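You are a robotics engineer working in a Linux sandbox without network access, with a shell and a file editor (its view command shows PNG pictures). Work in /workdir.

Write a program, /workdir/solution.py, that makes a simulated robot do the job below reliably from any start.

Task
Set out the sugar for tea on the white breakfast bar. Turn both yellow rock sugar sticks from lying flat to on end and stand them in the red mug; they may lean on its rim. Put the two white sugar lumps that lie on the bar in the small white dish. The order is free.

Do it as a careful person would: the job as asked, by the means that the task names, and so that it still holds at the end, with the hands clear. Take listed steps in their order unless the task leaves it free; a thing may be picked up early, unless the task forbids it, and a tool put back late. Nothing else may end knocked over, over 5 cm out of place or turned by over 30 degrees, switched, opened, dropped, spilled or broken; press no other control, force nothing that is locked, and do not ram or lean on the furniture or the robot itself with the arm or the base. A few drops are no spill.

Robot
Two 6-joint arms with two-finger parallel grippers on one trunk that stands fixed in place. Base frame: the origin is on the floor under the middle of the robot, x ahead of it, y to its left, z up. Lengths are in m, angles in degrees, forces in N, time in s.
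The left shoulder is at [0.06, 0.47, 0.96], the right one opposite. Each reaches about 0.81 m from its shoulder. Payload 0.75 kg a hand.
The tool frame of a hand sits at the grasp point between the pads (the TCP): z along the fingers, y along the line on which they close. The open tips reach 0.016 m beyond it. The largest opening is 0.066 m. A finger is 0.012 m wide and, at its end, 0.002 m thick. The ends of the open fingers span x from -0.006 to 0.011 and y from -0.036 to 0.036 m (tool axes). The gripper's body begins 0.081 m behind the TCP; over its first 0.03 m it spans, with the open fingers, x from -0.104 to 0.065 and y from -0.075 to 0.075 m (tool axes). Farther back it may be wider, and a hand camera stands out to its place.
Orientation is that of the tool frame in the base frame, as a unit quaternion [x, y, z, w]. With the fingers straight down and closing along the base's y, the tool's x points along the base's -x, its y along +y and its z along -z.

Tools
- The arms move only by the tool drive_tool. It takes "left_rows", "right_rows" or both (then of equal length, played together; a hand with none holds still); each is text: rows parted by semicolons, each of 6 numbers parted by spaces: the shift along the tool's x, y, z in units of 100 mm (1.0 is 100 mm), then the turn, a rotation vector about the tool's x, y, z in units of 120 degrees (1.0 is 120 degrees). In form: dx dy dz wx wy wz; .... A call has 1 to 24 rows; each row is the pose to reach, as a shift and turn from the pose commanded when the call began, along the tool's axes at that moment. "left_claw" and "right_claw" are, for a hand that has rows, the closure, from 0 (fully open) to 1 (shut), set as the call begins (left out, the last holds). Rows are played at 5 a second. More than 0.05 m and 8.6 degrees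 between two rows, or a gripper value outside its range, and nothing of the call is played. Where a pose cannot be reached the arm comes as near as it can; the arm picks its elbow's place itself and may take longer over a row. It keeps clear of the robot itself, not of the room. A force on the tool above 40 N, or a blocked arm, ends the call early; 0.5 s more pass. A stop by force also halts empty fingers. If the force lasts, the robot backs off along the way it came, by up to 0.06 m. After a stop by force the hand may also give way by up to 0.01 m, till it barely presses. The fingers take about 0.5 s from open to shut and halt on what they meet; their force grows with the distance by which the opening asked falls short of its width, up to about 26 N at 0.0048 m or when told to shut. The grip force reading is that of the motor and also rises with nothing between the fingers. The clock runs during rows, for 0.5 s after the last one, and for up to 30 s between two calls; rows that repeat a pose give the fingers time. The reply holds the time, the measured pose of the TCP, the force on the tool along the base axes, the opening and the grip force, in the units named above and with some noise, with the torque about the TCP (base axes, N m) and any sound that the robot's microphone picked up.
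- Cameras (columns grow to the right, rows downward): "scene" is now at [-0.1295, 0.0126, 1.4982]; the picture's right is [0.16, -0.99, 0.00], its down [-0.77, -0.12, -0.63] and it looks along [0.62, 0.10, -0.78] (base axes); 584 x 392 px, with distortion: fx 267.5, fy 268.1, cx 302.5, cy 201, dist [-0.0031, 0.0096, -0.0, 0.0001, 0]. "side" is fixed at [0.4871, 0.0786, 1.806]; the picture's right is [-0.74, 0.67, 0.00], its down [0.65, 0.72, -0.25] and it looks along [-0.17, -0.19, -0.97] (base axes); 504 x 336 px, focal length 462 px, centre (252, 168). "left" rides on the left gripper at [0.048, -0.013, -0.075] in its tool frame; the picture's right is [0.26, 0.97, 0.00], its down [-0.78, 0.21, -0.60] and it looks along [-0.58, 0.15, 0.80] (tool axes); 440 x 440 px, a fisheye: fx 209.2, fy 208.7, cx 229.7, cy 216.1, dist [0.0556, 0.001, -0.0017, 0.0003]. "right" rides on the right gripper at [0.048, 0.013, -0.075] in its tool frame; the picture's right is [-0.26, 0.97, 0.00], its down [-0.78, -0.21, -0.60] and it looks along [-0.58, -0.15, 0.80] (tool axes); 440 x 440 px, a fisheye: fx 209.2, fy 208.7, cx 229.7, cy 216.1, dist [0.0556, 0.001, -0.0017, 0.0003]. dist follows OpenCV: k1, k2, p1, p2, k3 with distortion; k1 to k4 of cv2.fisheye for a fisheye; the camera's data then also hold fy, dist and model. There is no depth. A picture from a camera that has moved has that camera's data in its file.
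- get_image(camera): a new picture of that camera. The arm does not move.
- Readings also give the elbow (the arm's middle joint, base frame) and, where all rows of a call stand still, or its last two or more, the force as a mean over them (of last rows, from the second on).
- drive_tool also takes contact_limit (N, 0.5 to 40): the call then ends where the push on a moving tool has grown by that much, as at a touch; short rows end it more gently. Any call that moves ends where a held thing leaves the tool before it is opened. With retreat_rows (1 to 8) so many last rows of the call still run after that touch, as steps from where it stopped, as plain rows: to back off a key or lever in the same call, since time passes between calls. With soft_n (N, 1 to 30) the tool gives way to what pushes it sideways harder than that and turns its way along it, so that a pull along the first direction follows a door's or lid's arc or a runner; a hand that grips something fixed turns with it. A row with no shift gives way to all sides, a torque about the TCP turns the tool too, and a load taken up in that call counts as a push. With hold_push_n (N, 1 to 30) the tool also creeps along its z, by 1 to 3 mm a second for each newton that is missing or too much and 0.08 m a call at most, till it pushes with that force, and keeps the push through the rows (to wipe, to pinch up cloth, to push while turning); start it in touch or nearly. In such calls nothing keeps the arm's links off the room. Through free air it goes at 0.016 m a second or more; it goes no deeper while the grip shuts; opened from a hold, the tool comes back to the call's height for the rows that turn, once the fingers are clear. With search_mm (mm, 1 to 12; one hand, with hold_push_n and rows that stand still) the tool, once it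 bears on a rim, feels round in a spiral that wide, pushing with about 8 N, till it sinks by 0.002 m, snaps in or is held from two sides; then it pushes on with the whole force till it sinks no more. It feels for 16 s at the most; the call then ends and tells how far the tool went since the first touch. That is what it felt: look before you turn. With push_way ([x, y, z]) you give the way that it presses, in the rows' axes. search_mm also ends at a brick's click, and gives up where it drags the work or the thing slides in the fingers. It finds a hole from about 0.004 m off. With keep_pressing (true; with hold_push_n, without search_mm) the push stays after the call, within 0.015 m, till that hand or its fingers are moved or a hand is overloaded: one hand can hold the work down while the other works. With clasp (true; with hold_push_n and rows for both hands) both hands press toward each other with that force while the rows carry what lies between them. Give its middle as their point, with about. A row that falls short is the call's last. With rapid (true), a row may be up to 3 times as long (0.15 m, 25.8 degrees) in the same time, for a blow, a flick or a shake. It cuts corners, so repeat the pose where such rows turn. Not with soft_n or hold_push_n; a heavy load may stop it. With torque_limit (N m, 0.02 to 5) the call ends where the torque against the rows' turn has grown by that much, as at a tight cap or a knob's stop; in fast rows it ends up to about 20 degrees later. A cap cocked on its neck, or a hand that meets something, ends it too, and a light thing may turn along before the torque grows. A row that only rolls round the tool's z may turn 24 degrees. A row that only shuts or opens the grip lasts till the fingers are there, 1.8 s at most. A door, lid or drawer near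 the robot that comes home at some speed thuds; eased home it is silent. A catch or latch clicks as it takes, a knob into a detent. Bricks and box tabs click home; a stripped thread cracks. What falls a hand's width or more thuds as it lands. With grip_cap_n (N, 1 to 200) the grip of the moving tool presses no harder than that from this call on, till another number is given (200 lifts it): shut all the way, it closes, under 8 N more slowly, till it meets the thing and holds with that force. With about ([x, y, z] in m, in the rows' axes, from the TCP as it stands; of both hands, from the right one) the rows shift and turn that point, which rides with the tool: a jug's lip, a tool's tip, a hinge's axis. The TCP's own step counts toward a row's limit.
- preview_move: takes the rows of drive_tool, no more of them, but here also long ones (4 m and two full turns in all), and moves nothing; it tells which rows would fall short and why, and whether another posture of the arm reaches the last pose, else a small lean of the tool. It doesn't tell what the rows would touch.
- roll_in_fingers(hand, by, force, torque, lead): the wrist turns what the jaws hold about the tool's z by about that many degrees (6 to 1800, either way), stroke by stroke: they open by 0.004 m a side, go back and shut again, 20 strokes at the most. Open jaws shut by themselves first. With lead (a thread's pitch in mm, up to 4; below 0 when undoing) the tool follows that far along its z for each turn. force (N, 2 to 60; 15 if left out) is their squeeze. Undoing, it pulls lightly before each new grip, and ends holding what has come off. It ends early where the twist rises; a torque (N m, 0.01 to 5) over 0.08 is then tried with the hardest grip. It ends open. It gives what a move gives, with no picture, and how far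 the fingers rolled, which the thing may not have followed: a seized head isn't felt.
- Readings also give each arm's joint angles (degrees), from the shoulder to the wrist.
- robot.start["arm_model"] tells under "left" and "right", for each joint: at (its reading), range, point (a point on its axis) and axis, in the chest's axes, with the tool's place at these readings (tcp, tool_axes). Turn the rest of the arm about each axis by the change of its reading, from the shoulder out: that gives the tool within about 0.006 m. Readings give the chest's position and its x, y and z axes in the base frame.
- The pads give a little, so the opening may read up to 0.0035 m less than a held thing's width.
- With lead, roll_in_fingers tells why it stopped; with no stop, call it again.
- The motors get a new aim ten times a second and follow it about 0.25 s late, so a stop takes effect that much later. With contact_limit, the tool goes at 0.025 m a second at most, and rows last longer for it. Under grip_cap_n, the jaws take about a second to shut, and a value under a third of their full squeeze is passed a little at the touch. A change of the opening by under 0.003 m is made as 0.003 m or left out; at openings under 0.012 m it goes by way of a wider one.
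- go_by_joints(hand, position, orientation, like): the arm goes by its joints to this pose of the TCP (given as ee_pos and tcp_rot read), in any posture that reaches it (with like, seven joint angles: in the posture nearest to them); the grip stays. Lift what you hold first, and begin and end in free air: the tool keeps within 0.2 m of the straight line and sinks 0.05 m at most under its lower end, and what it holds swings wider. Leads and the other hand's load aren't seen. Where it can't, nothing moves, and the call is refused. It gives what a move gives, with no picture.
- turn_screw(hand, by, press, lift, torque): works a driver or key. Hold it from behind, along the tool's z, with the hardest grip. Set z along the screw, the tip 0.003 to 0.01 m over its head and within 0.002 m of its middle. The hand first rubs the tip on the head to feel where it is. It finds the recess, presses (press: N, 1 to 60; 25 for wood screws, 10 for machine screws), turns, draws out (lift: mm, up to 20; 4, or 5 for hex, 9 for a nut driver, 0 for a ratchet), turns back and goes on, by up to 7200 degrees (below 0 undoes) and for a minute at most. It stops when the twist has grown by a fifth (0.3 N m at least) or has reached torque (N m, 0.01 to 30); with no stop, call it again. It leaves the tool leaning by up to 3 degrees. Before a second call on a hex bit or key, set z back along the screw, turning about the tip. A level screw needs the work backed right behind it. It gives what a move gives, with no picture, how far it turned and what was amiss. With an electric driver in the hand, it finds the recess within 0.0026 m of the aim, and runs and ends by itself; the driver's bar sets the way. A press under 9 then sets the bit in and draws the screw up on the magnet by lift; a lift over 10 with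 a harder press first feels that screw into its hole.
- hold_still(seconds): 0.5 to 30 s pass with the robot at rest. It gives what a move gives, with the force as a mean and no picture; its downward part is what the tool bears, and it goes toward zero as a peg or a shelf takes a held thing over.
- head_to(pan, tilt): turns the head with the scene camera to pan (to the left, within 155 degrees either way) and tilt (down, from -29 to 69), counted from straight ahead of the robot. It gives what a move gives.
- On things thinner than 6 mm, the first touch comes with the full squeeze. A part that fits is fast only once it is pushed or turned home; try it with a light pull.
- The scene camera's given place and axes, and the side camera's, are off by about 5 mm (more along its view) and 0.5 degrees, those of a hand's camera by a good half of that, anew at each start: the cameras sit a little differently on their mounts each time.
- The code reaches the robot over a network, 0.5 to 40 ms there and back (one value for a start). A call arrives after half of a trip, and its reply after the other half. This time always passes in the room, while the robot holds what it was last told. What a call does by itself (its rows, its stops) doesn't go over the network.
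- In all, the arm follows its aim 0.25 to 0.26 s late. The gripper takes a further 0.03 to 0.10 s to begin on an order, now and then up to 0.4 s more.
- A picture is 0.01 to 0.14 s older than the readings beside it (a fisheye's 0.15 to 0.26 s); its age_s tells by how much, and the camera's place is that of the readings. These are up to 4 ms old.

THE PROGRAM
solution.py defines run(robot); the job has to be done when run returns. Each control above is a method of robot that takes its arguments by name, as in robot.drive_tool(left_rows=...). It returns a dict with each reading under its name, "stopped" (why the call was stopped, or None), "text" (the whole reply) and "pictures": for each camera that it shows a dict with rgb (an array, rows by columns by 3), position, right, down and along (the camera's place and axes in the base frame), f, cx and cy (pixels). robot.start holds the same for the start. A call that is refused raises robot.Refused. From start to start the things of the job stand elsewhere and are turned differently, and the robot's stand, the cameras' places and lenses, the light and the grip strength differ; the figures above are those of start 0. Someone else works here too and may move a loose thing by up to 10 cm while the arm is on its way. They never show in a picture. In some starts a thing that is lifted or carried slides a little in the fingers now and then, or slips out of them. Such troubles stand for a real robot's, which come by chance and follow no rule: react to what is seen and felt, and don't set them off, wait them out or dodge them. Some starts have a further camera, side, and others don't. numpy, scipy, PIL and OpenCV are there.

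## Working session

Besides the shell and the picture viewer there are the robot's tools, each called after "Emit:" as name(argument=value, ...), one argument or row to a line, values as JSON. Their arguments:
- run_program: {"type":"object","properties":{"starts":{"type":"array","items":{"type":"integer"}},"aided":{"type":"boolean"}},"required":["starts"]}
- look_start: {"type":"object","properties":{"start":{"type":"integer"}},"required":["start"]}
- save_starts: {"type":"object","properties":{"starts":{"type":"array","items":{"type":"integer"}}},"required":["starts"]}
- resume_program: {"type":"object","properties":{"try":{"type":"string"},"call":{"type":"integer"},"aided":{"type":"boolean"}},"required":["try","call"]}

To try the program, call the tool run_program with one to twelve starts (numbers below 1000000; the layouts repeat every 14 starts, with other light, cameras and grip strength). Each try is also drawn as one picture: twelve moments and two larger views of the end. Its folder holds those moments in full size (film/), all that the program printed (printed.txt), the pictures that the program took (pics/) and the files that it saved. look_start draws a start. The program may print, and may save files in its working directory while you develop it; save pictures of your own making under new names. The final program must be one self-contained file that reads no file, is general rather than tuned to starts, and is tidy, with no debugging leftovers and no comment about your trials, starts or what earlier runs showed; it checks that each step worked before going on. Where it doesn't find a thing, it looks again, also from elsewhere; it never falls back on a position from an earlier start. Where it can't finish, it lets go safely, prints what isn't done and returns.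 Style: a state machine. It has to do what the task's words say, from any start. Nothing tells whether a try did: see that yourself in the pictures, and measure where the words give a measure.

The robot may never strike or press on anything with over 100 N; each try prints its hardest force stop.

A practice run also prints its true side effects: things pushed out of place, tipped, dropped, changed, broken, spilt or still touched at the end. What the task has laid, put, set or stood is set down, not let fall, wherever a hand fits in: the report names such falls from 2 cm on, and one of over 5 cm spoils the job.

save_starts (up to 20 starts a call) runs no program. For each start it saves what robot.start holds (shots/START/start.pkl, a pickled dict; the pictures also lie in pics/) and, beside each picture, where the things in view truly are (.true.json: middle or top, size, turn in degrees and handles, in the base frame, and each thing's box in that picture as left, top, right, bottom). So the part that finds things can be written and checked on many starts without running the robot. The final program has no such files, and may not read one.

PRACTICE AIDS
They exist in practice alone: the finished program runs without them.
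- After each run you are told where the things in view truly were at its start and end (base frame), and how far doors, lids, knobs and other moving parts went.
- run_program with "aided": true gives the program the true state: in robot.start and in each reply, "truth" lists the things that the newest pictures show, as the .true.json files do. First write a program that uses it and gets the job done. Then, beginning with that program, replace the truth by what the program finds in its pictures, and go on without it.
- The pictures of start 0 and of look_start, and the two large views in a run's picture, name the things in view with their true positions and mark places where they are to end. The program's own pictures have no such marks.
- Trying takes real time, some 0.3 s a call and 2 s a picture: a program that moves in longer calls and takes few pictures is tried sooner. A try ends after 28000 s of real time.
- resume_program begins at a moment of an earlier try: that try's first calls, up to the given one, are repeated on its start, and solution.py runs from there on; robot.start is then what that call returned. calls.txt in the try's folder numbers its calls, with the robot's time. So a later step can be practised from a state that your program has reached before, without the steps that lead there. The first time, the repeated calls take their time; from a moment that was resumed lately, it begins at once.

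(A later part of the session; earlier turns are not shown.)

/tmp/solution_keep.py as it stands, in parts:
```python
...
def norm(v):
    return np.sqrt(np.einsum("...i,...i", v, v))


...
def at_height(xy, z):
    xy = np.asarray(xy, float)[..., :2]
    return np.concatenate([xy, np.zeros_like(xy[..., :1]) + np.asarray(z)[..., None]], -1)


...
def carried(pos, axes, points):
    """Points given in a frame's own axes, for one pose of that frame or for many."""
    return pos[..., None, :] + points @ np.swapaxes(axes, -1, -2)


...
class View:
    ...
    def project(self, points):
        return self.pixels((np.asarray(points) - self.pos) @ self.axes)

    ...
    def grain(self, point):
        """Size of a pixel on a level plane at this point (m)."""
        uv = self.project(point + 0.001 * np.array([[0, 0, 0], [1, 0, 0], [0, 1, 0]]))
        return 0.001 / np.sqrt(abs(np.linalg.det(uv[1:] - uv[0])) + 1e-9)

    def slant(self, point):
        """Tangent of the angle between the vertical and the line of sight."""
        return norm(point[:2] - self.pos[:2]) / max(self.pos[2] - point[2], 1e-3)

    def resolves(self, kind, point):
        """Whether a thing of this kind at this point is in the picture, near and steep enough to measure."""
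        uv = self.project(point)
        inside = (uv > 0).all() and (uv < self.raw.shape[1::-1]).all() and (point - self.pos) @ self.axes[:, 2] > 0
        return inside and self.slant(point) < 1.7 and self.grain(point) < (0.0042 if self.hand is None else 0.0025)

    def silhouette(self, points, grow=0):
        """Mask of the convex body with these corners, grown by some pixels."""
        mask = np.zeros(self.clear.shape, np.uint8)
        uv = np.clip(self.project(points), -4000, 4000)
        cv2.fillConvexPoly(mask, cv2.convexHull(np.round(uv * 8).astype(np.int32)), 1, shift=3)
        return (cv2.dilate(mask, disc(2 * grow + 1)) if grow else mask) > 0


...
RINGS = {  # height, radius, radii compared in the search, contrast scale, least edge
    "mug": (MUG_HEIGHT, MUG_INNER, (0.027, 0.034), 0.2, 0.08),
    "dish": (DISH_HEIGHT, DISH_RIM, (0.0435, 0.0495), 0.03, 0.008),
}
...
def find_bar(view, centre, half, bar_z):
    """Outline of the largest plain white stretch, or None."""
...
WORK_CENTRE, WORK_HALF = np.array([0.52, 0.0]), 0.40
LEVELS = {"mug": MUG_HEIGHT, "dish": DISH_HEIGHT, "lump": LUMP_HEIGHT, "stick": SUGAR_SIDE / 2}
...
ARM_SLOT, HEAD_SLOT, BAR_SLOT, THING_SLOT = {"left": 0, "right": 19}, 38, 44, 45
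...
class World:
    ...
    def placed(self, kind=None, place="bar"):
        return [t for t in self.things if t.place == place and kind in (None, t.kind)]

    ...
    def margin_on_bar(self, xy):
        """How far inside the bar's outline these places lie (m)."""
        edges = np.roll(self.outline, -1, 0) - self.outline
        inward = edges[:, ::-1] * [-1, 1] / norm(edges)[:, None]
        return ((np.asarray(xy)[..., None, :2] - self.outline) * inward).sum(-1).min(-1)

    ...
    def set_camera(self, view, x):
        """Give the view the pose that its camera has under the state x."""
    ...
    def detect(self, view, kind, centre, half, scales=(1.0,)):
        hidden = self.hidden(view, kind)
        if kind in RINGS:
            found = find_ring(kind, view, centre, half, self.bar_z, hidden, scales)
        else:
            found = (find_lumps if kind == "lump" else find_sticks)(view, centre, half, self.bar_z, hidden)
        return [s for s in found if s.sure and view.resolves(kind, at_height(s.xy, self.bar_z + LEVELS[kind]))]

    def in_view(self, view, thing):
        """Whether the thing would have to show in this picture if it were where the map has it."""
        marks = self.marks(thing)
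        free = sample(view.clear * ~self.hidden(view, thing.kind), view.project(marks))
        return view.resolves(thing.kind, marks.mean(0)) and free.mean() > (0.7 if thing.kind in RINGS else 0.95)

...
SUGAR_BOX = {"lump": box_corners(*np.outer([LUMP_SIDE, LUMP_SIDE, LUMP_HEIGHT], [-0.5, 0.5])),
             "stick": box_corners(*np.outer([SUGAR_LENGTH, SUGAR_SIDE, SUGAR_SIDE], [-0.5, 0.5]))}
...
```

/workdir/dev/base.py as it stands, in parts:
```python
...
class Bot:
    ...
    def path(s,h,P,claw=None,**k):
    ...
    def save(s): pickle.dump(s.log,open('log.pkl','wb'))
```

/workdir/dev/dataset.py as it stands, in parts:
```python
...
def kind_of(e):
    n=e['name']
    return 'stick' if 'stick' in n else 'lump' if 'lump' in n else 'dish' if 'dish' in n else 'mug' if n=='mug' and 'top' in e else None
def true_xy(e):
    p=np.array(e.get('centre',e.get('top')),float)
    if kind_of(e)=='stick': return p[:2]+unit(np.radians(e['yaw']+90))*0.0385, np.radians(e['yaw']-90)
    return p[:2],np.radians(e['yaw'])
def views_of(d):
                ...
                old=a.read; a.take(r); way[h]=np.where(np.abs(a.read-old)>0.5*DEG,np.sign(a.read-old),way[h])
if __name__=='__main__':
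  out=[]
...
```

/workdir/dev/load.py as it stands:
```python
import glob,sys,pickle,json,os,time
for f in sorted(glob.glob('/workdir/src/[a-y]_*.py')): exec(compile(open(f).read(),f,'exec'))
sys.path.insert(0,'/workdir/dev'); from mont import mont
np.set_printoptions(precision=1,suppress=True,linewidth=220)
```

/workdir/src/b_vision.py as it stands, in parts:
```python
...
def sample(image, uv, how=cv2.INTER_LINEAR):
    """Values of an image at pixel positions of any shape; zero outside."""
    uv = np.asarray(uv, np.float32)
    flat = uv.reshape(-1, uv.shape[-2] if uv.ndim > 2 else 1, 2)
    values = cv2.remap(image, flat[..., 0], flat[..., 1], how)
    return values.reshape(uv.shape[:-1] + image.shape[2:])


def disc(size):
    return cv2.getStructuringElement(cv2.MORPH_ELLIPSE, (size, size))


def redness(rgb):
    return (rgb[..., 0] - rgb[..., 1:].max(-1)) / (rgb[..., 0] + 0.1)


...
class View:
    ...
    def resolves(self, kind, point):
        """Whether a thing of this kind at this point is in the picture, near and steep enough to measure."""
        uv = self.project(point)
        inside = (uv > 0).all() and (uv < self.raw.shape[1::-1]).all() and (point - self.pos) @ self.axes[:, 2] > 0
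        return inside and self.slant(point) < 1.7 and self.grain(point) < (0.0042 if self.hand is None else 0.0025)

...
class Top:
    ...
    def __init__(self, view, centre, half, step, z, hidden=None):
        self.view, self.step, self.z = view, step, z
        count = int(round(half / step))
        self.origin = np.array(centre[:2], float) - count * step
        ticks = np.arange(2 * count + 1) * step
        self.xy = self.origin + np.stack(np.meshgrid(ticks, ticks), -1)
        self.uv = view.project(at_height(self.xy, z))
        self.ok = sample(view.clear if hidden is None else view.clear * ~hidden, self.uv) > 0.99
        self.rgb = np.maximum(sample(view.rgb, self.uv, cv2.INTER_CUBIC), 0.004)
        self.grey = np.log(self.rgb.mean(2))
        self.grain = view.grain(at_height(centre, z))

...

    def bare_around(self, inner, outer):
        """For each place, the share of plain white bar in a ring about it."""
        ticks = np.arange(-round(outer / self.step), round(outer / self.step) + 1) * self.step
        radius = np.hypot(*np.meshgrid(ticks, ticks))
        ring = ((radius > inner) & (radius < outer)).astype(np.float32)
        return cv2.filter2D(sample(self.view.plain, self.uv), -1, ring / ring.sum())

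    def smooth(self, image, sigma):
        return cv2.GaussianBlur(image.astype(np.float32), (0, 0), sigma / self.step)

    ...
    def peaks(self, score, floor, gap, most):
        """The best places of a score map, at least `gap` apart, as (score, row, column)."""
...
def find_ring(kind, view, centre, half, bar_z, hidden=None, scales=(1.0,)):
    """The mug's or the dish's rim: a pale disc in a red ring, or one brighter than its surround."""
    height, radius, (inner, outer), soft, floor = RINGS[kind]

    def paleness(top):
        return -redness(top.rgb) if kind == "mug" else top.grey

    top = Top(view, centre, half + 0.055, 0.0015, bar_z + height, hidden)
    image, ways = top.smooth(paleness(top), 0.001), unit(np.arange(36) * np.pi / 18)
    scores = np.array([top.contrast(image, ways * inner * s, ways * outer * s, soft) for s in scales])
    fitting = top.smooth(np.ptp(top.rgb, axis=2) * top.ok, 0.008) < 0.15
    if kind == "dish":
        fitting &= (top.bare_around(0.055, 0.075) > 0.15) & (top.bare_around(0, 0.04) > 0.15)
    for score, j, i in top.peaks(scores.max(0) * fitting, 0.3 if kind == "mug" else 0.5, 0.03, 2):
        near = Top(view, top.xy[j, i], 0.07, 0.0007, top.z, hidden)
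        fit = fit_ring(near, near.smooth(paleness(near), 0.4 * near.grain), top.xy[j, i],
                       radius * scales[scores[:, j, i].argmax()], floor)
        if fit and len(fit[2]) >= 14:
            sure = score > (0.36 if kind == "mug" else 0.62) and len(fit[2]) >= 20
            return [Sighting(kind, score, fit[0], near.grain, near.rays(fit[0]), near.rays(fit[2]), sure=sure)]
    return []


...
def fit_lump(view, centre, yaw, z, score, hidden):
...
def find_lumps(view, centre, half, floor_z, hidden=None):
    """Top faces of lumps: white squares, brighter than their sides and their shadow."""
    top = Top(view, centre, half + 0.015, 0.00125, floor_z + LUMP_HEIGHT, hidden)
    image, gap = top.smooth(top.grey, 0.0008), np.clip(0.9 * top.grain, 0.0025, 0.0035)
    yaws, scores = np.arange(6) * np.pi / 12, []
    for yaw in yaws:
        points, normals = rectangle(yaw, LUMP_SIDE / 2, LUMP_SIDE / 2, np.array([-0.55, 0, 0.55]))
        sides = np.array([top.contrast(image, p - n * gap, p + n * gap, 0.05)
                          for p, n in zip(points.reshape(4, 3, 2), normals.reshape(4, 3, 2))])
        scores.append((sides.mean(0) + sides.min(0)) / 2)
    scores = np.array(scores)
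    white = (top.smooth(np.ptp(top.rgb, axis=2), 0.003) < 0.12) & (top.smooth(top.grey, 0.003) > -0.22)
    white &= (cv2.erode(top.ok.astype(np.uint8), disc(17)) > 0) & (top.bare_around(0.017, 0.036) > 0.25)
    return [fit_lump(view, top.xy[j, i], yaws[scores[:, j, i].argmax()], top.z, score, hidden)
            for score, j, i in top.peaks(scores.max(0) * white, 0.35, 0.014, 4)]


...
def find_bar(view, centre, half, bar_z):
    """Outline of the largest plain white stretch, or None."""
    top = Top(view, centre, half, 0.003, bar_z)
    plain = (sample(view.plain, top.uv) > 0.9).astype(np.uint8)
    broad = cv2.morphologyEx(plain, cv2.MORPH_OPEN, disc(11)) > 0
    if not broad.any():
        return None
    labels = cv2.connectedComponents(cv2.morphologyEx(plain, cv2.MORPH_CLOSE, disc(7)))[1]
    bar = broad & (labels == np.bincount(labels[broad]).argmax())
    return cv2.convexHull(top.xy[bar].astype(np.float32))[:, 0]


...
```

```bash
cd /workdir && cat > dev/t_detect.py <<'E'
sys_argv=__import__('sys').argv
src=open('/workdir/dev/dataset.py').read().split("if __name__")[0]; exec(src)
from PIL import Image
KINDS=os.environ.get('K','mug,dish,lump,stick').split(',')
stat={}; crops=[]
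def crop(v,p,label):
    uv=v.project(p); r=int(np.clip(0.075/v.grain(p),25,130))
    im=cv2.getRectSubPix(v.raw,(2*r,2*r),tuple(map(float,uv))); im=cv2.resize(im,(160,160),interpolation=cv2.INTER_CUBIC)
    for i,l in enumerate(label.split('|')): cv2.putText(im,l,(1,10+11*i),0,0.36,(0,160,0),1,cv2.LINE_AA)
    crops.append(im)
for d in sys.argv[2:]:
    for W,v,k,nxt,truth,way,arms in views_of(d):
        W.x=nxt['x'].copy(); W.set_camera(v,W.x)
        if W.outline is None and v.hand is None: W.outline=find_bar(v,WORK_CENTRE,WORK_HALF+0.1,W.bar_z)
        if k['hold']:
            kind='lump' if k['piece']<4 else 'stick'
            v.held=v.silhouette(carried(*k['pose'],carried(*k['hold'][:2],SUGAR_BOX[kind]*[1.1,1.3,1.3])),2)
        for kind in KINDS:
            T=[true_xy(e) for e in truth if kind_of(e)==kind and (kind in RINGS or e['centre'][2]<0.9035)]
            tag=(kind,'hand' if v.hand else 'head'); S=stat.setdefault(tag,dict(hit=0,miss=0,false=0,err=[]))
            name='%s:%d'%(d.split('start')[-1],k['n'])
            for xy,yaw in T:
                if k['hold'] and kind not in RINGS and norm(xy-(k['pose'][0]+k['pose'][1]@k['hold'][0])[:2])<0.02: continue
                t=[t for t in W.things if t.kind==kind][0]; keep=W.x.copy(); W.x[t.slot:t.slot+3]=*xy,yaw*(kind not in RINGS)
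                p=at_height(xy,W.bar_z+LEVELS[kind]); inview=W.in_view(v,t); W.x=keep
                f=[s for s in W.detect(v,kind,xy,0.02) if norm(s.xy-xy)<0.018] if v.resolves(kind,p) else []
                if f: S['hit']+=1
                elif inview or (v.hand is None and k['state']=='survey'): S['miss']+=1; crop(v,p,'%s %s|g%.1f s%.1f %s'%(name,kind,v.grain(p)*1000,v.slant(p),'' if inview else 'out'))
            if os.environ.get('F'):
                c,h=(WORK_CENTRE,WORK_HALF) if v.hand is None else (v.pos[:2]+v.axes[:2,2]*0.1,0.22)
                A=[true_xy(e)[0] for e in truth if kind_of(e)==kind]+[W.xy(t) for t in W.placed(kind)]
                for s in W.detect(v,kind,c,h):
                    if W.margin_on_bar(s.xy)>-0.02 and not any(norm(s.xy-a)<0.02 for a in A):
                        S['false']+=1; crop(v,at_height(s.xy,W.bar_z+LEVELS[kind]),'%s %s|FALSE %.2f'%(name,kind,s.score))
for k,s in stat.items(): print(k,s['hit'],'miss',s['miss'],'false',s['false'])
if crops:
    crops+= [crops[0]*0]*(-len(crops)%10)
    Image.fromarray(np.vstack([np.hstack(crops[i:i+10]) for i in range(0,min(len(crops),80),10)])).save(sys.argv[1])
E
(F=1 OMP_NUM_THREADS=1 python3 dev/t_detect.py /tmp/a.png runs/011_start{0,1,2} & F=1 OMP_NUM_THREADS=1 python3 dev/t_detect.py /tmp/b.png runs/011_start{3,4,5}; wait); python3 -c "
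from PIL import Image; import numpy as np
Image.fromarray(np.vstack([np.array(Image.open(f)) for f in ('/tmp/a.png','/tmp/b.png')])).save('/tmp/m.png')"
```

```text
('mug', 'head') 25 miss 4 false 0
('dish', 'head') 28 miss 1 false 0
('lump', 'head') 12 miss 0 false 17
('stick', 'head') 41 miss 0 false 0
('mug', 'hand') 21 miss 1 false 0
('dish', 'hand') 32 miss 8 false 0
('lump', 'hand') 21 miss 0 false 3
('stick', 'hand') 30 miss 2 false 0
('mug', 'head') 7 miss 14 false 0
('dish', 'head') 10 miss 12 false 0
('lump', 'head') 6 miss 4 false 12
('stick', 'head') 27 miss 15 false 0
('mug', 'hand') 20 miss 1 false 0
('dish', 'hand') 28 miss 5 false 2
('lump', 'hand') 29 miss 2 false 8
('stick', 'hand') 61 miss 4 false 1
```

View /tmp/m.png

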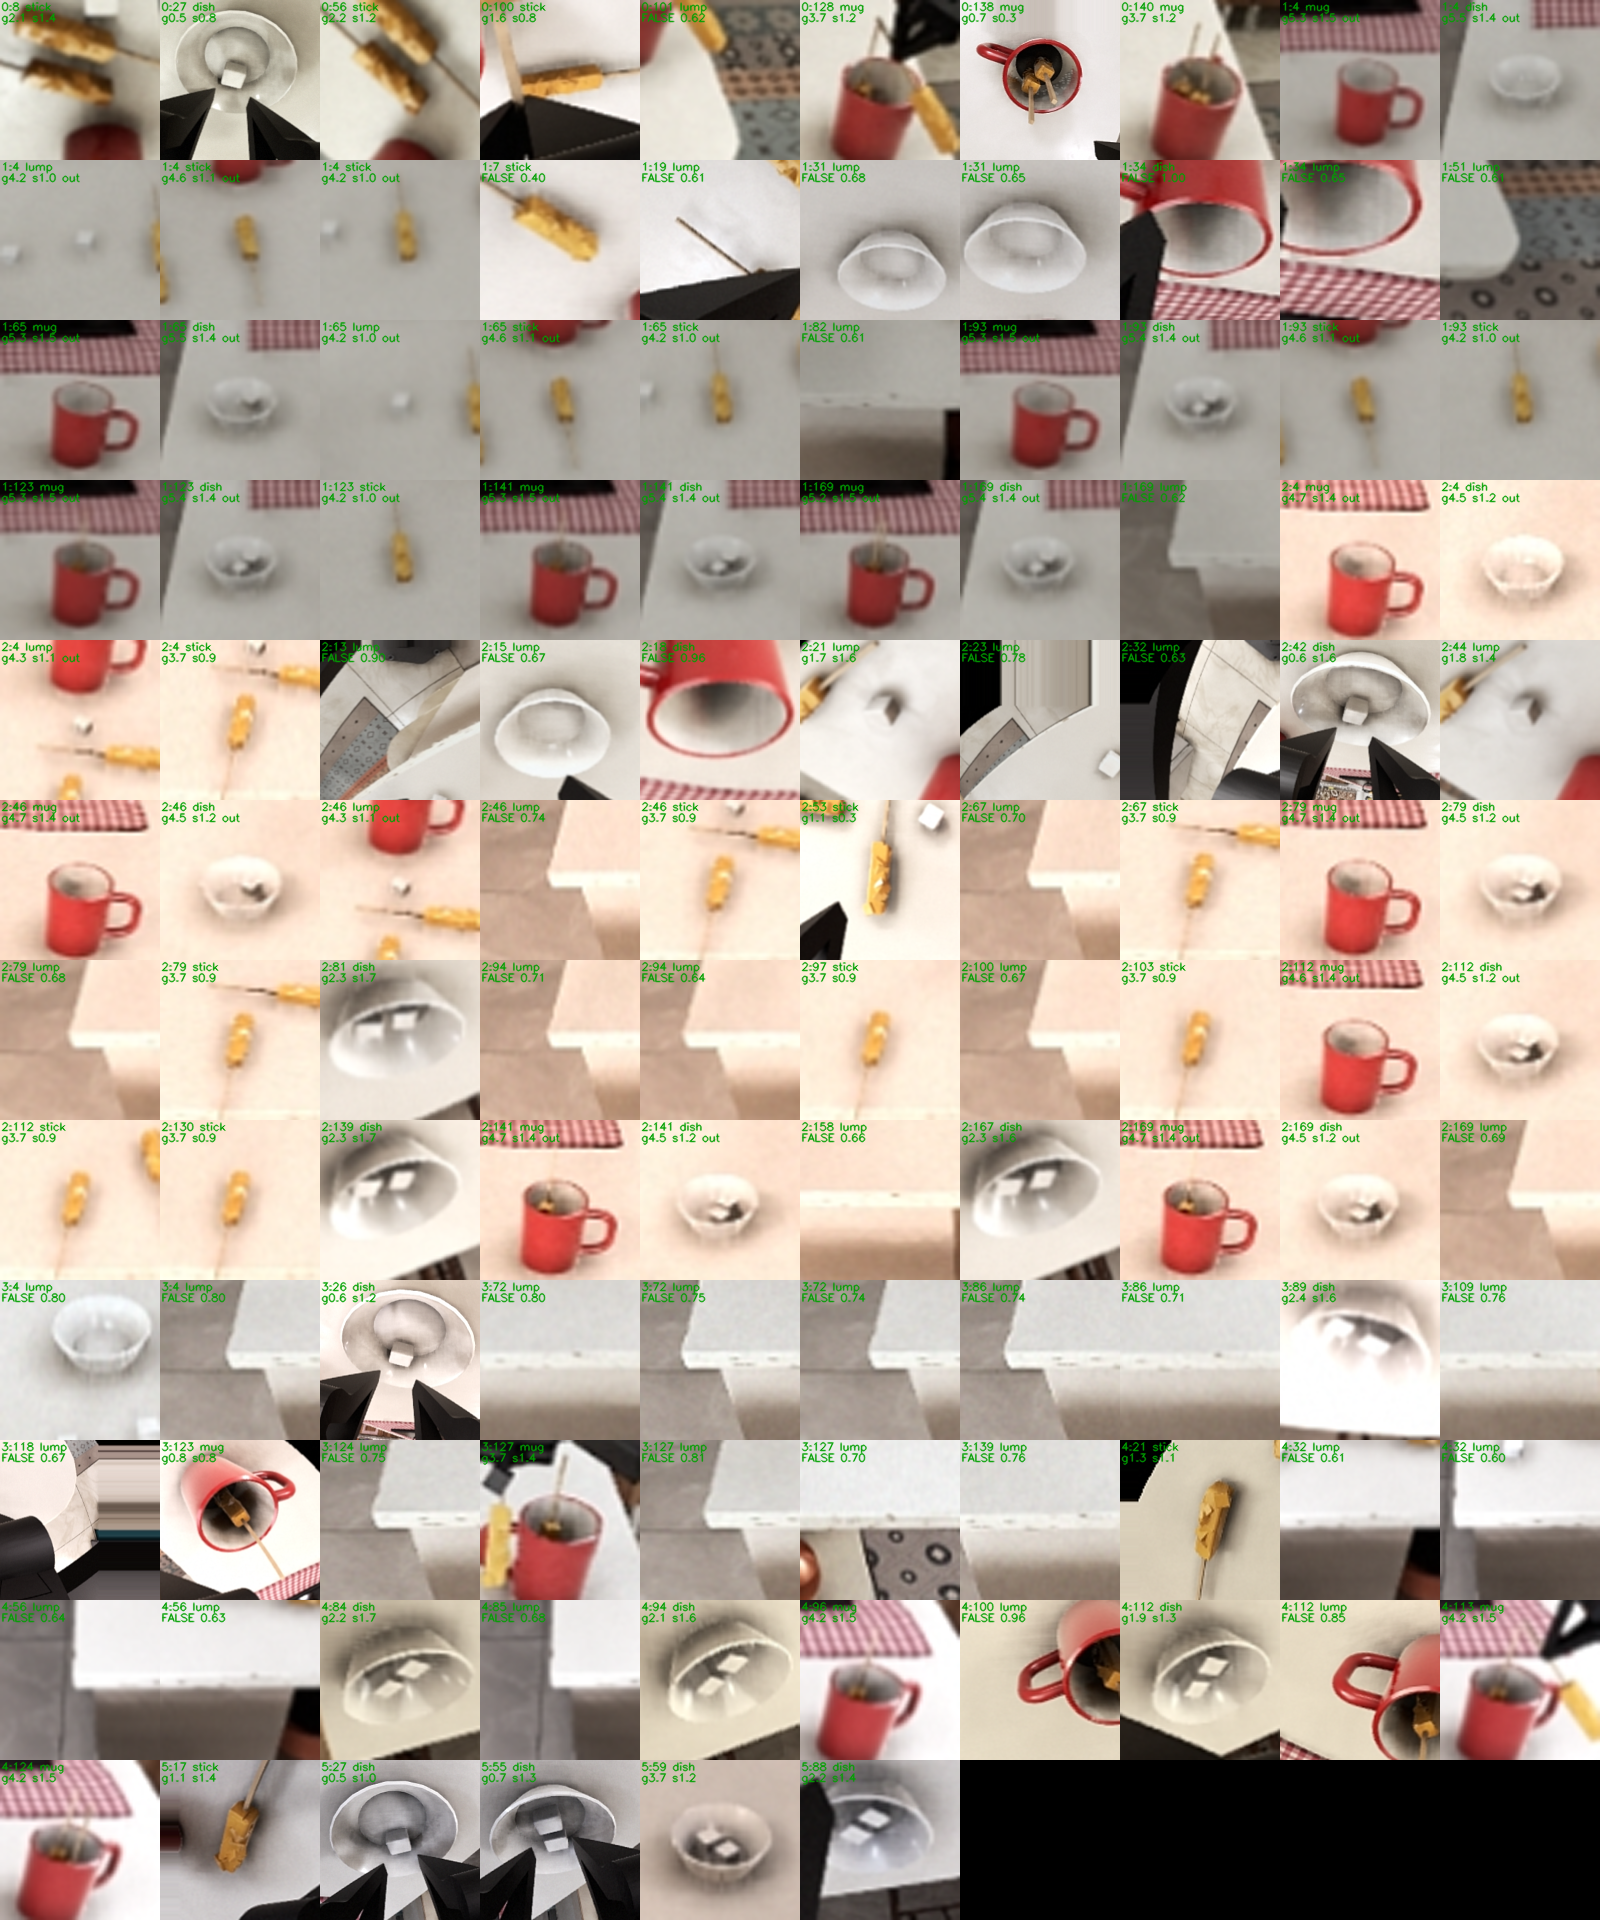

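```bash
cd /workdir && cat > dev/t_heldpics.py <<'E'
sys_argv=__import__('sys').argv
src=open('/workdir/dev/dataset.py').read().split("if __name__")[0]; exec(src)
from PIL import Image
KIND=os.environ.get('K','stick')
crops=[]
for d in sys.argv[1:]:
    for W,v,k,nxt,truth,way,arms in views_of(d):
        if not k['hold'] or not v.hand or ('lump' if k['piece']<4 else 'stick')!=KIND or v.opening<0.0005: continue
        v.pos,v.axes=v.mount[0]+W.x[ARM_SLOT[v.hand]+16:][:3] if False else v.mount[0]+k['x'][ARM_SLOT[v.hand]+16:][:3],v.mount[1]
        im=v.raw.copy(); m=v.silhouette(carried(*k['hold'][:2],SUGAR_BOX[KIND]))
        im[cv2.morphologyEx(m.astype(np.uint8),cv2.MORPH_GRADIENT,np.ones((2,2)))>0]=(0,0,255)
        c=v.project(k['hold'][0])
        if KIND=='stick': x0=int(np.clip(c[0]-50,0,340)); im=np.ascontiguousarray(im[0:280,x0:x0+100])
        else: im=np.ascontiguousarray(im[int(c[1])-50:int(c[1])+60,int(c[0])-50:int(c[0])+50])
        cv2.putText(im,'%s:%d'%(d.split('start')[-1],k['n']),(1,im.shape[0]-4),0,0.4,(0,200,0),1,cv2.LINE_AA); crops.append(im)
N=18; crops+=[crops[0]*0]*(-len(crops)%N)
Image.fromarray(np.vstack([np.hstack(crops[i:i+N]) for i in range(0,len(crops),N)])).save('/tmp/m.png')
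E
K=lump OMP_NUM_THREADS=1 python3 dev/t_heldpics.py runs/011_start*; cp /tmp/m.png /tmp/a.png; OMP_NUM_THREADS=1 python3 dev/t_heldpics.py runs/011_start*;  python3 -c "
from PIL import Image; import numpy as np
Image.fromarray(np.vstack([np.array(Image.open(f)) for f in ('/tmp/m.png','/tmp/a.png')])).save('/tmp/m.png')"
```

```text
(no output)
```

View /tmp/m.png

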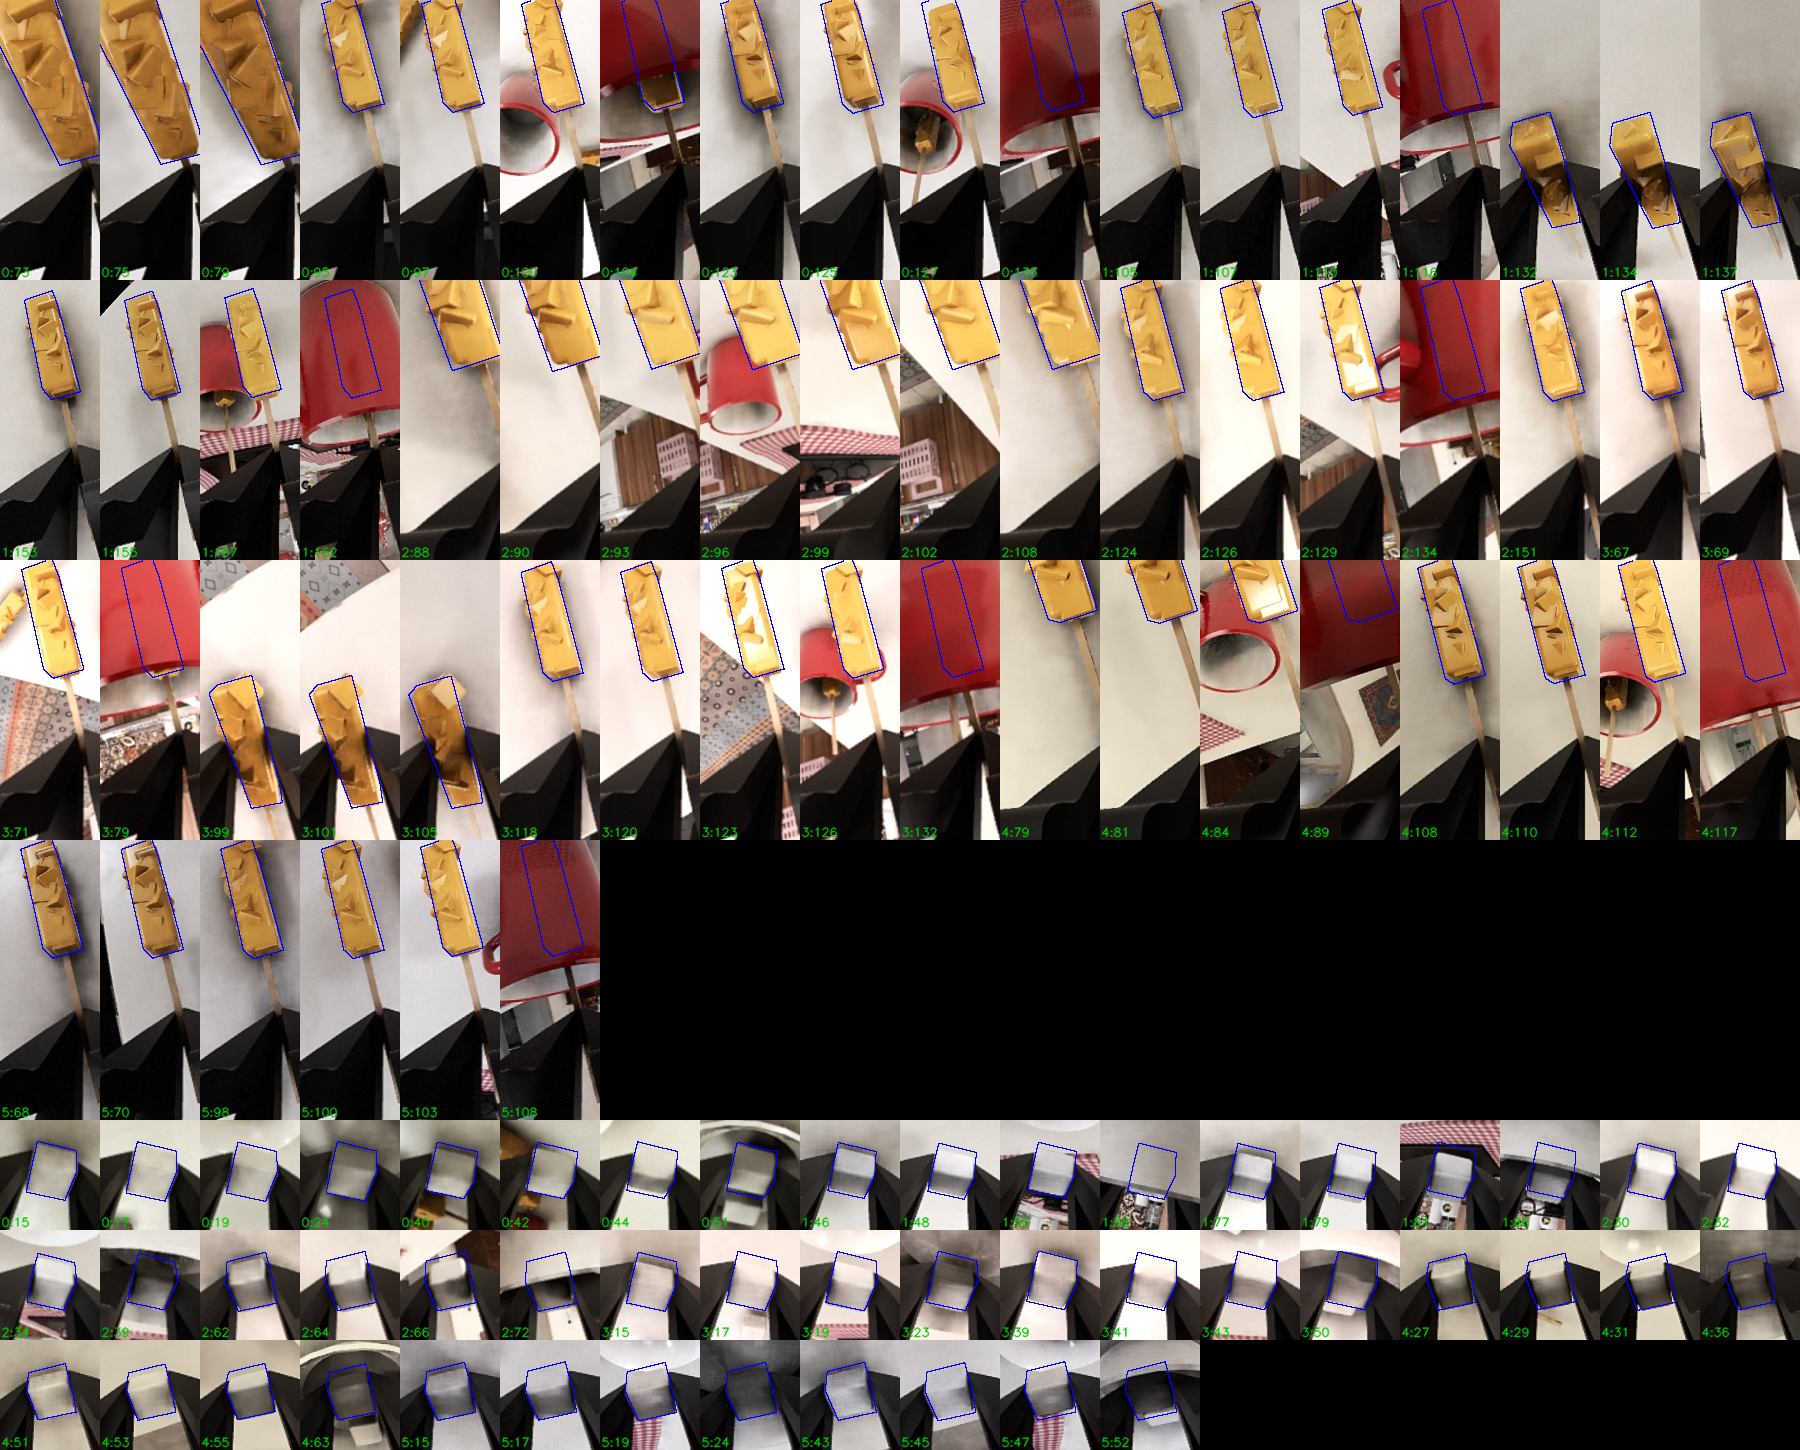

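```bash
cd /workdir && git init -q 2>/dev/null; mkdir -p old && cp -r src old/src_011 && rm -rf .git && python3 - <<'E'
import re
p='/workdir/src/b_vision.py'; s=open(p).read()
s=s.replace('''def redness(rgb):
    return (rgb[..., 0] - rgb[..., 1:].max(-1)) / (rgb[..., 0] + 0.1)
''','''def redness(rgb):
    return np.maximum(rgb[..., 0] - 2 * rgb[..., 1] + rgb[..., 1:].min(-1), 0) / (rgb[..., 0] + 0.1)
''')
s=s.replace("(0.0042 if self.hand is None else 0.0025)","(0.0065 if self.hand is None else 0.0025)")
s=s.replace('''    fitting = top.smooth(np.ptp(top.rgb, axis=2) * top.ok, 0.008) < 0.15
    if kind == "dish":
        fitting &= (top.bare_around(0.055, 0.075) > 0.15) & (top.bare_around(0, 0.04) > 0.15)
''','''    red = redness(top.rgb) * top.ok
    if kind == "mug":
        fitting = top.around(red, 0, 0.022) < 0.1
    else:
        fitting = ((top.around(red, 0, 0.05) < 0.04) & (top.around(np.ptp(top.rgb, axis=2) * top.ok, 0, 0.04) < 0.13)
                   & (top.around(top.plain, 0.055, 0.075) > 0.15) & (top.around(top.ok * top.grey, 0.03, 0.045) > -0.4))
''')
s=s.replace('''    def bare_around(self, inner, outer):
        """For each place, the share of plain white bar in a ring about it."""
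        ticks = np.arange(-round(outer / self.step), round(outer / self.step) + 1) * self.step
        radius = np.hypot(*np.meshgrid(ticks, ticks))
        ring = ((radius > inner) & (radius < outer)).astype(np.float32)
        return cv2.filter2D(sample(self.view.plain, self.uv), -1, ring / ring.sum())
''','''    def around(self, image, inner, outer):
        """For each place, the mean of the image in a ring about it."""
        ticks = np.arange(-round(outer / self.step), round(outer / self.step) + 1) * self.step
        radius = np.hypot(*np.meshgrid(ticks, ticks))
        ring = ((radius >= inner) & (radius < outer)).astype(np.float32)
        return cv2.filter2D(image.astype(np.float32), -1, ring / ring.sum())
''')
s=s.replace('''        self.grey = np.log(self.rgb.mean(2))
''','''        self.grey, self.plain = np.log(self.rgb.mean(2)), sample(view.plain, self.uv)
''')
s=s.replace("(top.bare_around(0.017, 0.036) > 0.25)","(top.around(top.plain, 0.017, 0.036) > 0.25)")
s=s.replace("plain = (sample(view.plain, top.uv) > 0.9)","plain = (top.plain > 0.9)")
open(p,'w').write(s)
E
sed -i 's/W.margin_on_bar(s.xy)>-0.02/W.margin_on_bar(s.xy)>((0.02 if v.hand is None else 0.003) if kind=="lump" else 0.0)/' dev/t_detect.py
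cat > dev/two.sh <<'E'
#!/bin/sh
# usage: two.sh script  runs...   (splits the runs over two processes; pictures stacked in /tmp/m.png)
s=$1; shift; n=$#; h=$(( (n+1)/2 )); A=""; B=""; i=0
for r in "$@"; do i=$((i+1)); if [ $i -le $h ]; then A="$A $r"; else B="$B $r"; fi; done
rm -f /tmp/a.png /tmp/b.png
OMP_NUM_THREADS=1 python3 $s /tmp/a.png $A > /tmp/a.txt 2>&1 & OMP_NUM_THREADS=1 python3 $s /tmp/b.png $B > /tmp/b.txt 2>&1; wait
cat /tmp/a.txt /tmp/b.txt
python3 -c "
from PIL import Image; import numpy as np, os
L=[np.array(Image.open(f)) for f in ('/tmp/a.png','/tmp/b.png') if os.path.exists(f)]
if L: Image.fromarray(np.vstack(L)).save('/tmp/m.png')"
E
chmod +x dev/two.sh; F=1 dev/two.sh dev/t_detect.py runs/011_start*
```

```text
('mug', 'head') 29 miss 2 false 0
('dish', 'head') 33 miss 1 false 0
('lump', 'head') 12 miss 0 false 13
('stick', 'head') 39 miss 8 false 0
('mug', 'hand') 21 miss 0 false 0
('dish', 'hand') 28 miss 5 false 0
('lump', 'hand') 29 miss 2 false 6
('stick', 'hand') 61 miss 4 false 1
('mug', 'head') 28 miss 1 false 0
('dish', 'head') 29 miss 0 false 0
('lump', 'head') 12 miss 0 false 24
('stick', 'head') 41 miss 0 false 0
('mug', 'hand') 23 miss 0 false 0
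('dish', 'hand') 32 miss 8 false 0
('lump', 'hand') 21 miss 0 false 2
('stick', 'hand') 30 miss 2 false 0
```

View /tmp/m.png

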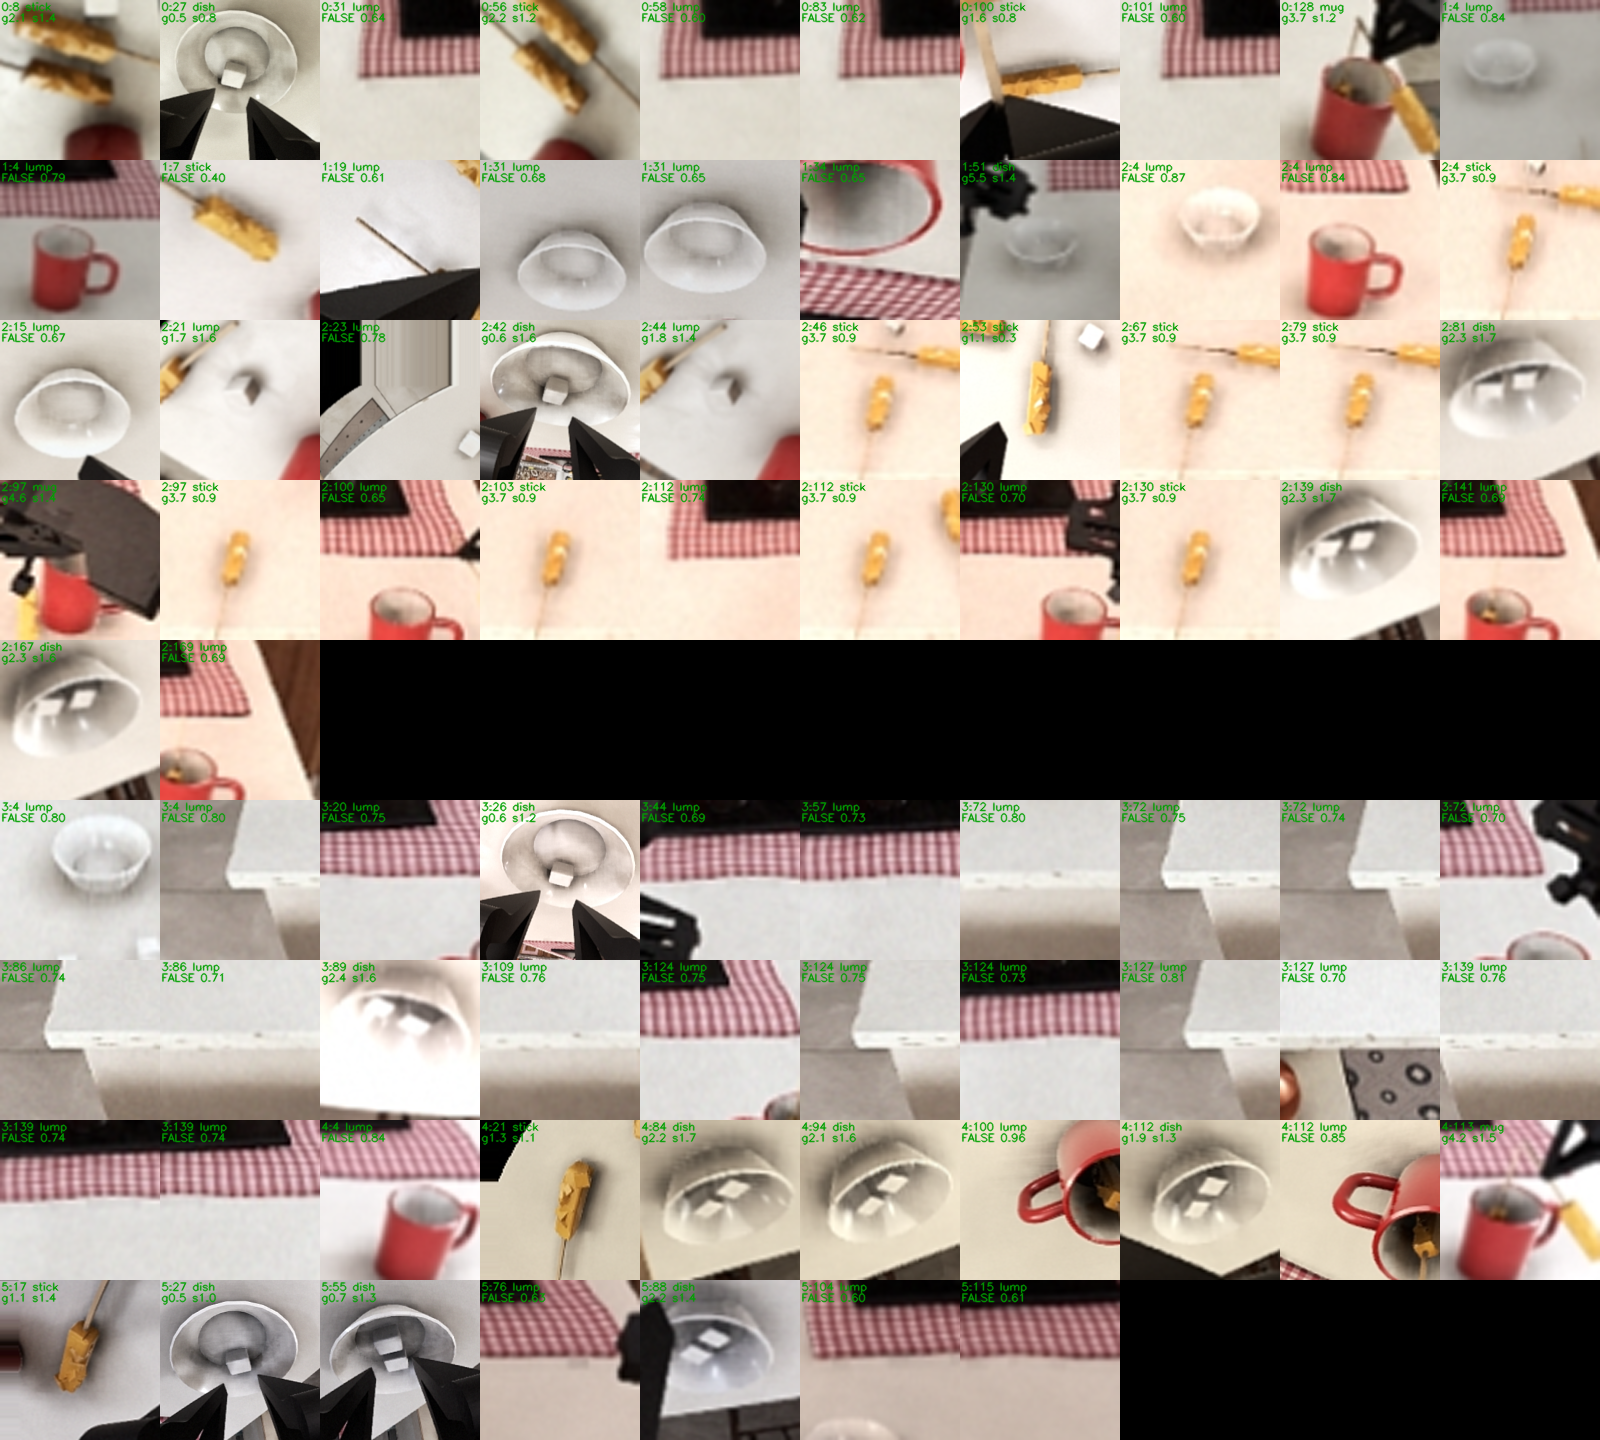

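```bash
cd /workdir && cat dev/t_scene.py && python3 - <<'E'
p='/workdir/src/b_vision.py'; s=open(p).read()
s=s.replace('''    white &= (cv2.erode(top.ok.astype(np.uint8), disc(17)) > 0) & (top.around(top.plain, 0.017, 0.036) > 0.25)
    return [fit_lump(view, top.xy[j, i], yaws[scores[:, j, i].argmax()], top.z, score, hidden)
            for score, j, i in top.peaks(scores.max(0) * white, 0.35, 0.014, 4)]''','''    white &= (cv2.erode(top.ok.astype(np.uint8), disc(17)) > 0) & (top.around(top.plain, 0.017, 0.036) > 0.25)
    white &= top.around(redness(top.rgb) * top.ok, 0, 0.025) < 0.02
    out = []
    for score, j, i in top.peaks(scores.max(0) * white, 0.35, 0.014, 4):
        out.append(fit_lump(view, top.xy[j, i], yaws[scores[:, j, i].argmax()], top.z, score, hidden))
        out[-1].low = scores[:, j, i].min()
    return out''')
open(p,'w').write(s)
E
cat > /tmp/b.py <<'E'
sys_argv=__import__('sys').argv
src=open('/workdir/dev/dataset.py').read().split("if __name__")[0]; exec(src)
R={}
for d in sys.argv[2:]:
    for W,v,k,nxt,truth,way,arms in views_of(d):
        W.x=nxt['x'].copy(); W.set_camera(v,W.x)
        for t,(pl,rest) in zip(W.things[:2],nxt['things']): t.place=pl
        if W.outline is None and v.hand is None: W.outline=find_bar(v,WORK_CENTRE,WORK_HALF+0.1,W.bar_z)
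        if k['hold']: continue
        c,h=(WORK_CENTRE,WORK_HALF) if v.hand is None else (v.pos[:2]+v.axes[:2,2]*0.1,0.22)
        A=[true_xy(e)[0] for e in truth if kind_of(e)=='lump']
        for s in W.detect(v,'lump',c,h):
            if W.margin_on_bar(s.xy)>0.003: R.setdefault((v.hand is None,any(norm(s.xy-a)<0.02 for a in A)),[]).append((round(s.score,2),round(float(s.low),2)))
for k in sorted(R): print('head' if k[0] else 'hand',k[1],sorted(R[k],key=lambda a:a[1]))
E
dev/two.sh /tmp/b.py runs/011_start*
```

```text
exec(open('/workdir/dev/load.py').read())
rows={k:[] for k in('mug','dish','lump','stick')}; t0=time.time(); n=0
for d in sorted(os.listdir('shots'),key=int):
    s=pickle.load(open(f'shots/{d}/start.pkl','rb')); v=View(s['pictures']['scene']); n+=1
    T=[t for t in json.load(open(f'shots/{d}/pics/000_scene.true.json'))['things'] if 'centre' in t]
    c=np.array([0.52,-0.05]); h=0.36
    F=find_ring('mug',v,c,h,.895)+find_ring('dish',v,c,h,.895)+find_lumps(v,c,h,.895)+find_sticks(v,c,h,.895); used=set()
    for t in T:
        k=t['name'].split()[-1]; p=np.array(t['centre'][:2]); H={'mug':.085,'dish':.031,'lump':.015,'stick':.008}[k]
        if k=='mug': p=p-unit(t['yaw']*DEG)*0.0195
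        if k=='stick': p=p+unit((t['yaw']+90)*DEG)*0.0385
        r={'mug':.04,'dish':.05,'lump':.018,'stick':.035}[k]; vis=Top(v,p,r,0.002,.895+H).ok.mean()
        f=[f for f in F if f.kind==k and norm(f.xy-p)<0.025]
        if f:
            f=f[0]; used.add(id(f)); bad=k=='stick' and abs(wrap(f.yaw-(t['yaw']-90)*DEG))>0.15
            if vis>0.97: rows[k].append(f.score)
            if (vis>0.97 and not f.sure) or (bad and f.sure): print(d,k,'unsure' if not f.sure else 'WRONG YAW','%.2f'%f.score,len(f.outline))
        elif vis>0.9: print(d,k,'MISSED vis %.2f'%vis)
    for f in F:
        if id(f) not in used: print(d,'false',f.kind,'%.2f'%f.score,f.sure,f.xy.round(2).tolist())
for k,r in rows.items(): print(k,len(r),np.percentile(r,[0,5,50])*100)
print((time.time()-t0)/n)
hand False [(0.78, 0.34), (0.61, 0.43)]
hand True [(0.84, 0.28), (0.79, 0.33), (1.0, 0.57), (0.8, 0.67), (0.99, 0.71), (0.99, 0.72), (0.91, 0.73), (1.0, 0.73), (0.97, 0.74), (1.0, 0.79), (0.93, 0.8), (1.0, 0.83), (0.98, 0.87), (1.0, 0.89), (0.95, 0.9), (1.0, 0.91), (0.99, 0.92), (1.0, 0.93), (0.98, 0.93), (0.99, 0.93), (0.98, 0.93), (1.0, 0.95), (0.99, 0.95), (1.0, 0.95), (1.0, 0.98), (1.0, 0.98), (1.0, 0.99), (1.0, 0.99), (1.0, 0.99)]
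head False [(0.84, -0.05)]
head True [(0.98, 0.82), (0.93, 0.86), (0.99, 0.87), (0.97, 0.89), (0.98, 0.9), (0.95, 0.91)]
hand True [(0.64, 0.42), (1.0, 0.6), (1.0, 0.68), (1.0, 0.74), (0.94, 0.76), (0.94, 0.77), (0.99, 0.82), (1.0, 0.86), (1.0, 0.86), (0.99, 0.88), (0.99, 0.88), (1.0, 0.9), (1.0, 0.9), (1.0, 0.95), (1.0, 0.97), (1.0, 0.97), (1.0, 0.99), (1.0, 0.99), (1.0, 1.0), (1.0, 1.0)]
head False [(0.76, 0.27), (0.71, 0.29), (0.74, 0.37), (0.72, 0.44), (0.8, 0.51), (0.76, 0.51)]
head True [(0.92, 0.59), (0.93, 0.68), (0.97, 0.82), (0.97, 0.83), (0.97, 0.83), (1.0, 0.94), (1.0, 0.97), (1.0, 0.98), (1.0, 0.99)]
```

```bash
cd /workdir && python3 - <<'E'
p='/workdir/src/b_vision.py'; s=open(p).read()
s=s.replace('''    out = []
    for score, j, i in top.peaks(scores.max(0) * white, 0.35, 0.014, 4):
        out.append(fit_lump(view, top.xy[j, i], yaws[scores[:, j, i].argmax()], top.z, score, hidden))
        out[-1].low = scores[:, j, i].min()
    return out''','''    return [fit_lump(view, top.xy[j, i], yaws[scores[:, j, i].argmax()], top.z, score, hidden)
            for score, j, i in top.peaks(scores.max(0) * white, 0.5, 0.014, 4)]''')
open(p,'w').write(s)
E
sed -i "s/        if id(f) not in used: print/        if id(f) not in used and f.sure and (f.kind!='lump' or f.score>0.83): print/; s/\[0,5,50\]/[0,3,10,25,50]/" dev/t_scene.py; OMP_NUM_THREADS=1 python3 dev/t_scene.py | awk '{printf "%s | ", $0} END {print ""}'
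```

```text
2 stick MISSED vis 1.00 | 2 lump MISSED vis 1.00 | 2 false dish 0.62 True [0.5, -0.17] | 5 false lump 0.86 True [0.56, -0.06] | 6 false lump 0.94 True [0.44, 0.0] | 9 false mug 0.53 True [0.71, -0.12] | 10 false lump 0.91 True [0.6, -0.08] | 11 false lump 0.85 True [0.41, 0.1] | 15 false mug 0.55 True [0.68, -0.14] | 16 stick MISSED vis 1.00 | 17 lump unsure 0.52 4 | 17 lump MISSED vis 1.00 | 17 false dish 0.65 True [0.17, 0.09] | 23 false mug 0.57 True [0.69, -0.1] | 27 lump MISSED vis 1.00 | 27 lump MISSED vis 1.00 | 103 false lump 0.85 True [0.63, -0.11] | 130 false lump 0.85 True [0.49, -0.12] | 131 false lump 0.87 True [0.55, -0.07] | 159 false lump 0.90 True [0.56, -0.05] | 159 false lump 0.88 True [0.22, -0.08] | 160 false lump 0.88 True [0.44, 0.02] | 1001 stick MISSED vis 1.00 | 1003 lump MISSED vis 0.96 | 1003 false mug 0.59 True [0.72, -0.13] | 1005 false lump 0.88 True [0.38, 0.08] | 1007 false lump 0.93 True [0.33, -0.22] | 1007 false lump 0.88 True [0.47, 0.1] | 1009 false dish 0.67 True [0.36, -0.46] | 1010 stick MISSED vis 1.00 | 1010 false dish 0.64 True [0.51, -0.18] | 50001 stick MISSED vis 1.00 | 50002 false lump 0.95 True [0.46, -0.03] | 50003 false mug 0.53 True [0.71, -0.12] | 50006 false lump 0.87 True [0.56, 0.11] | mug 23 [44.7 46.3 48.6 54.5 58.1] | dish 39 [71.9 79.4 95.4 98.  99.4] | lump 123 [52.3 80.5 94.  97.1 99.2] | stick 123 [37.8 54.3 66.9 76.6 83.4] | 1.5204143383923698 | 
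```

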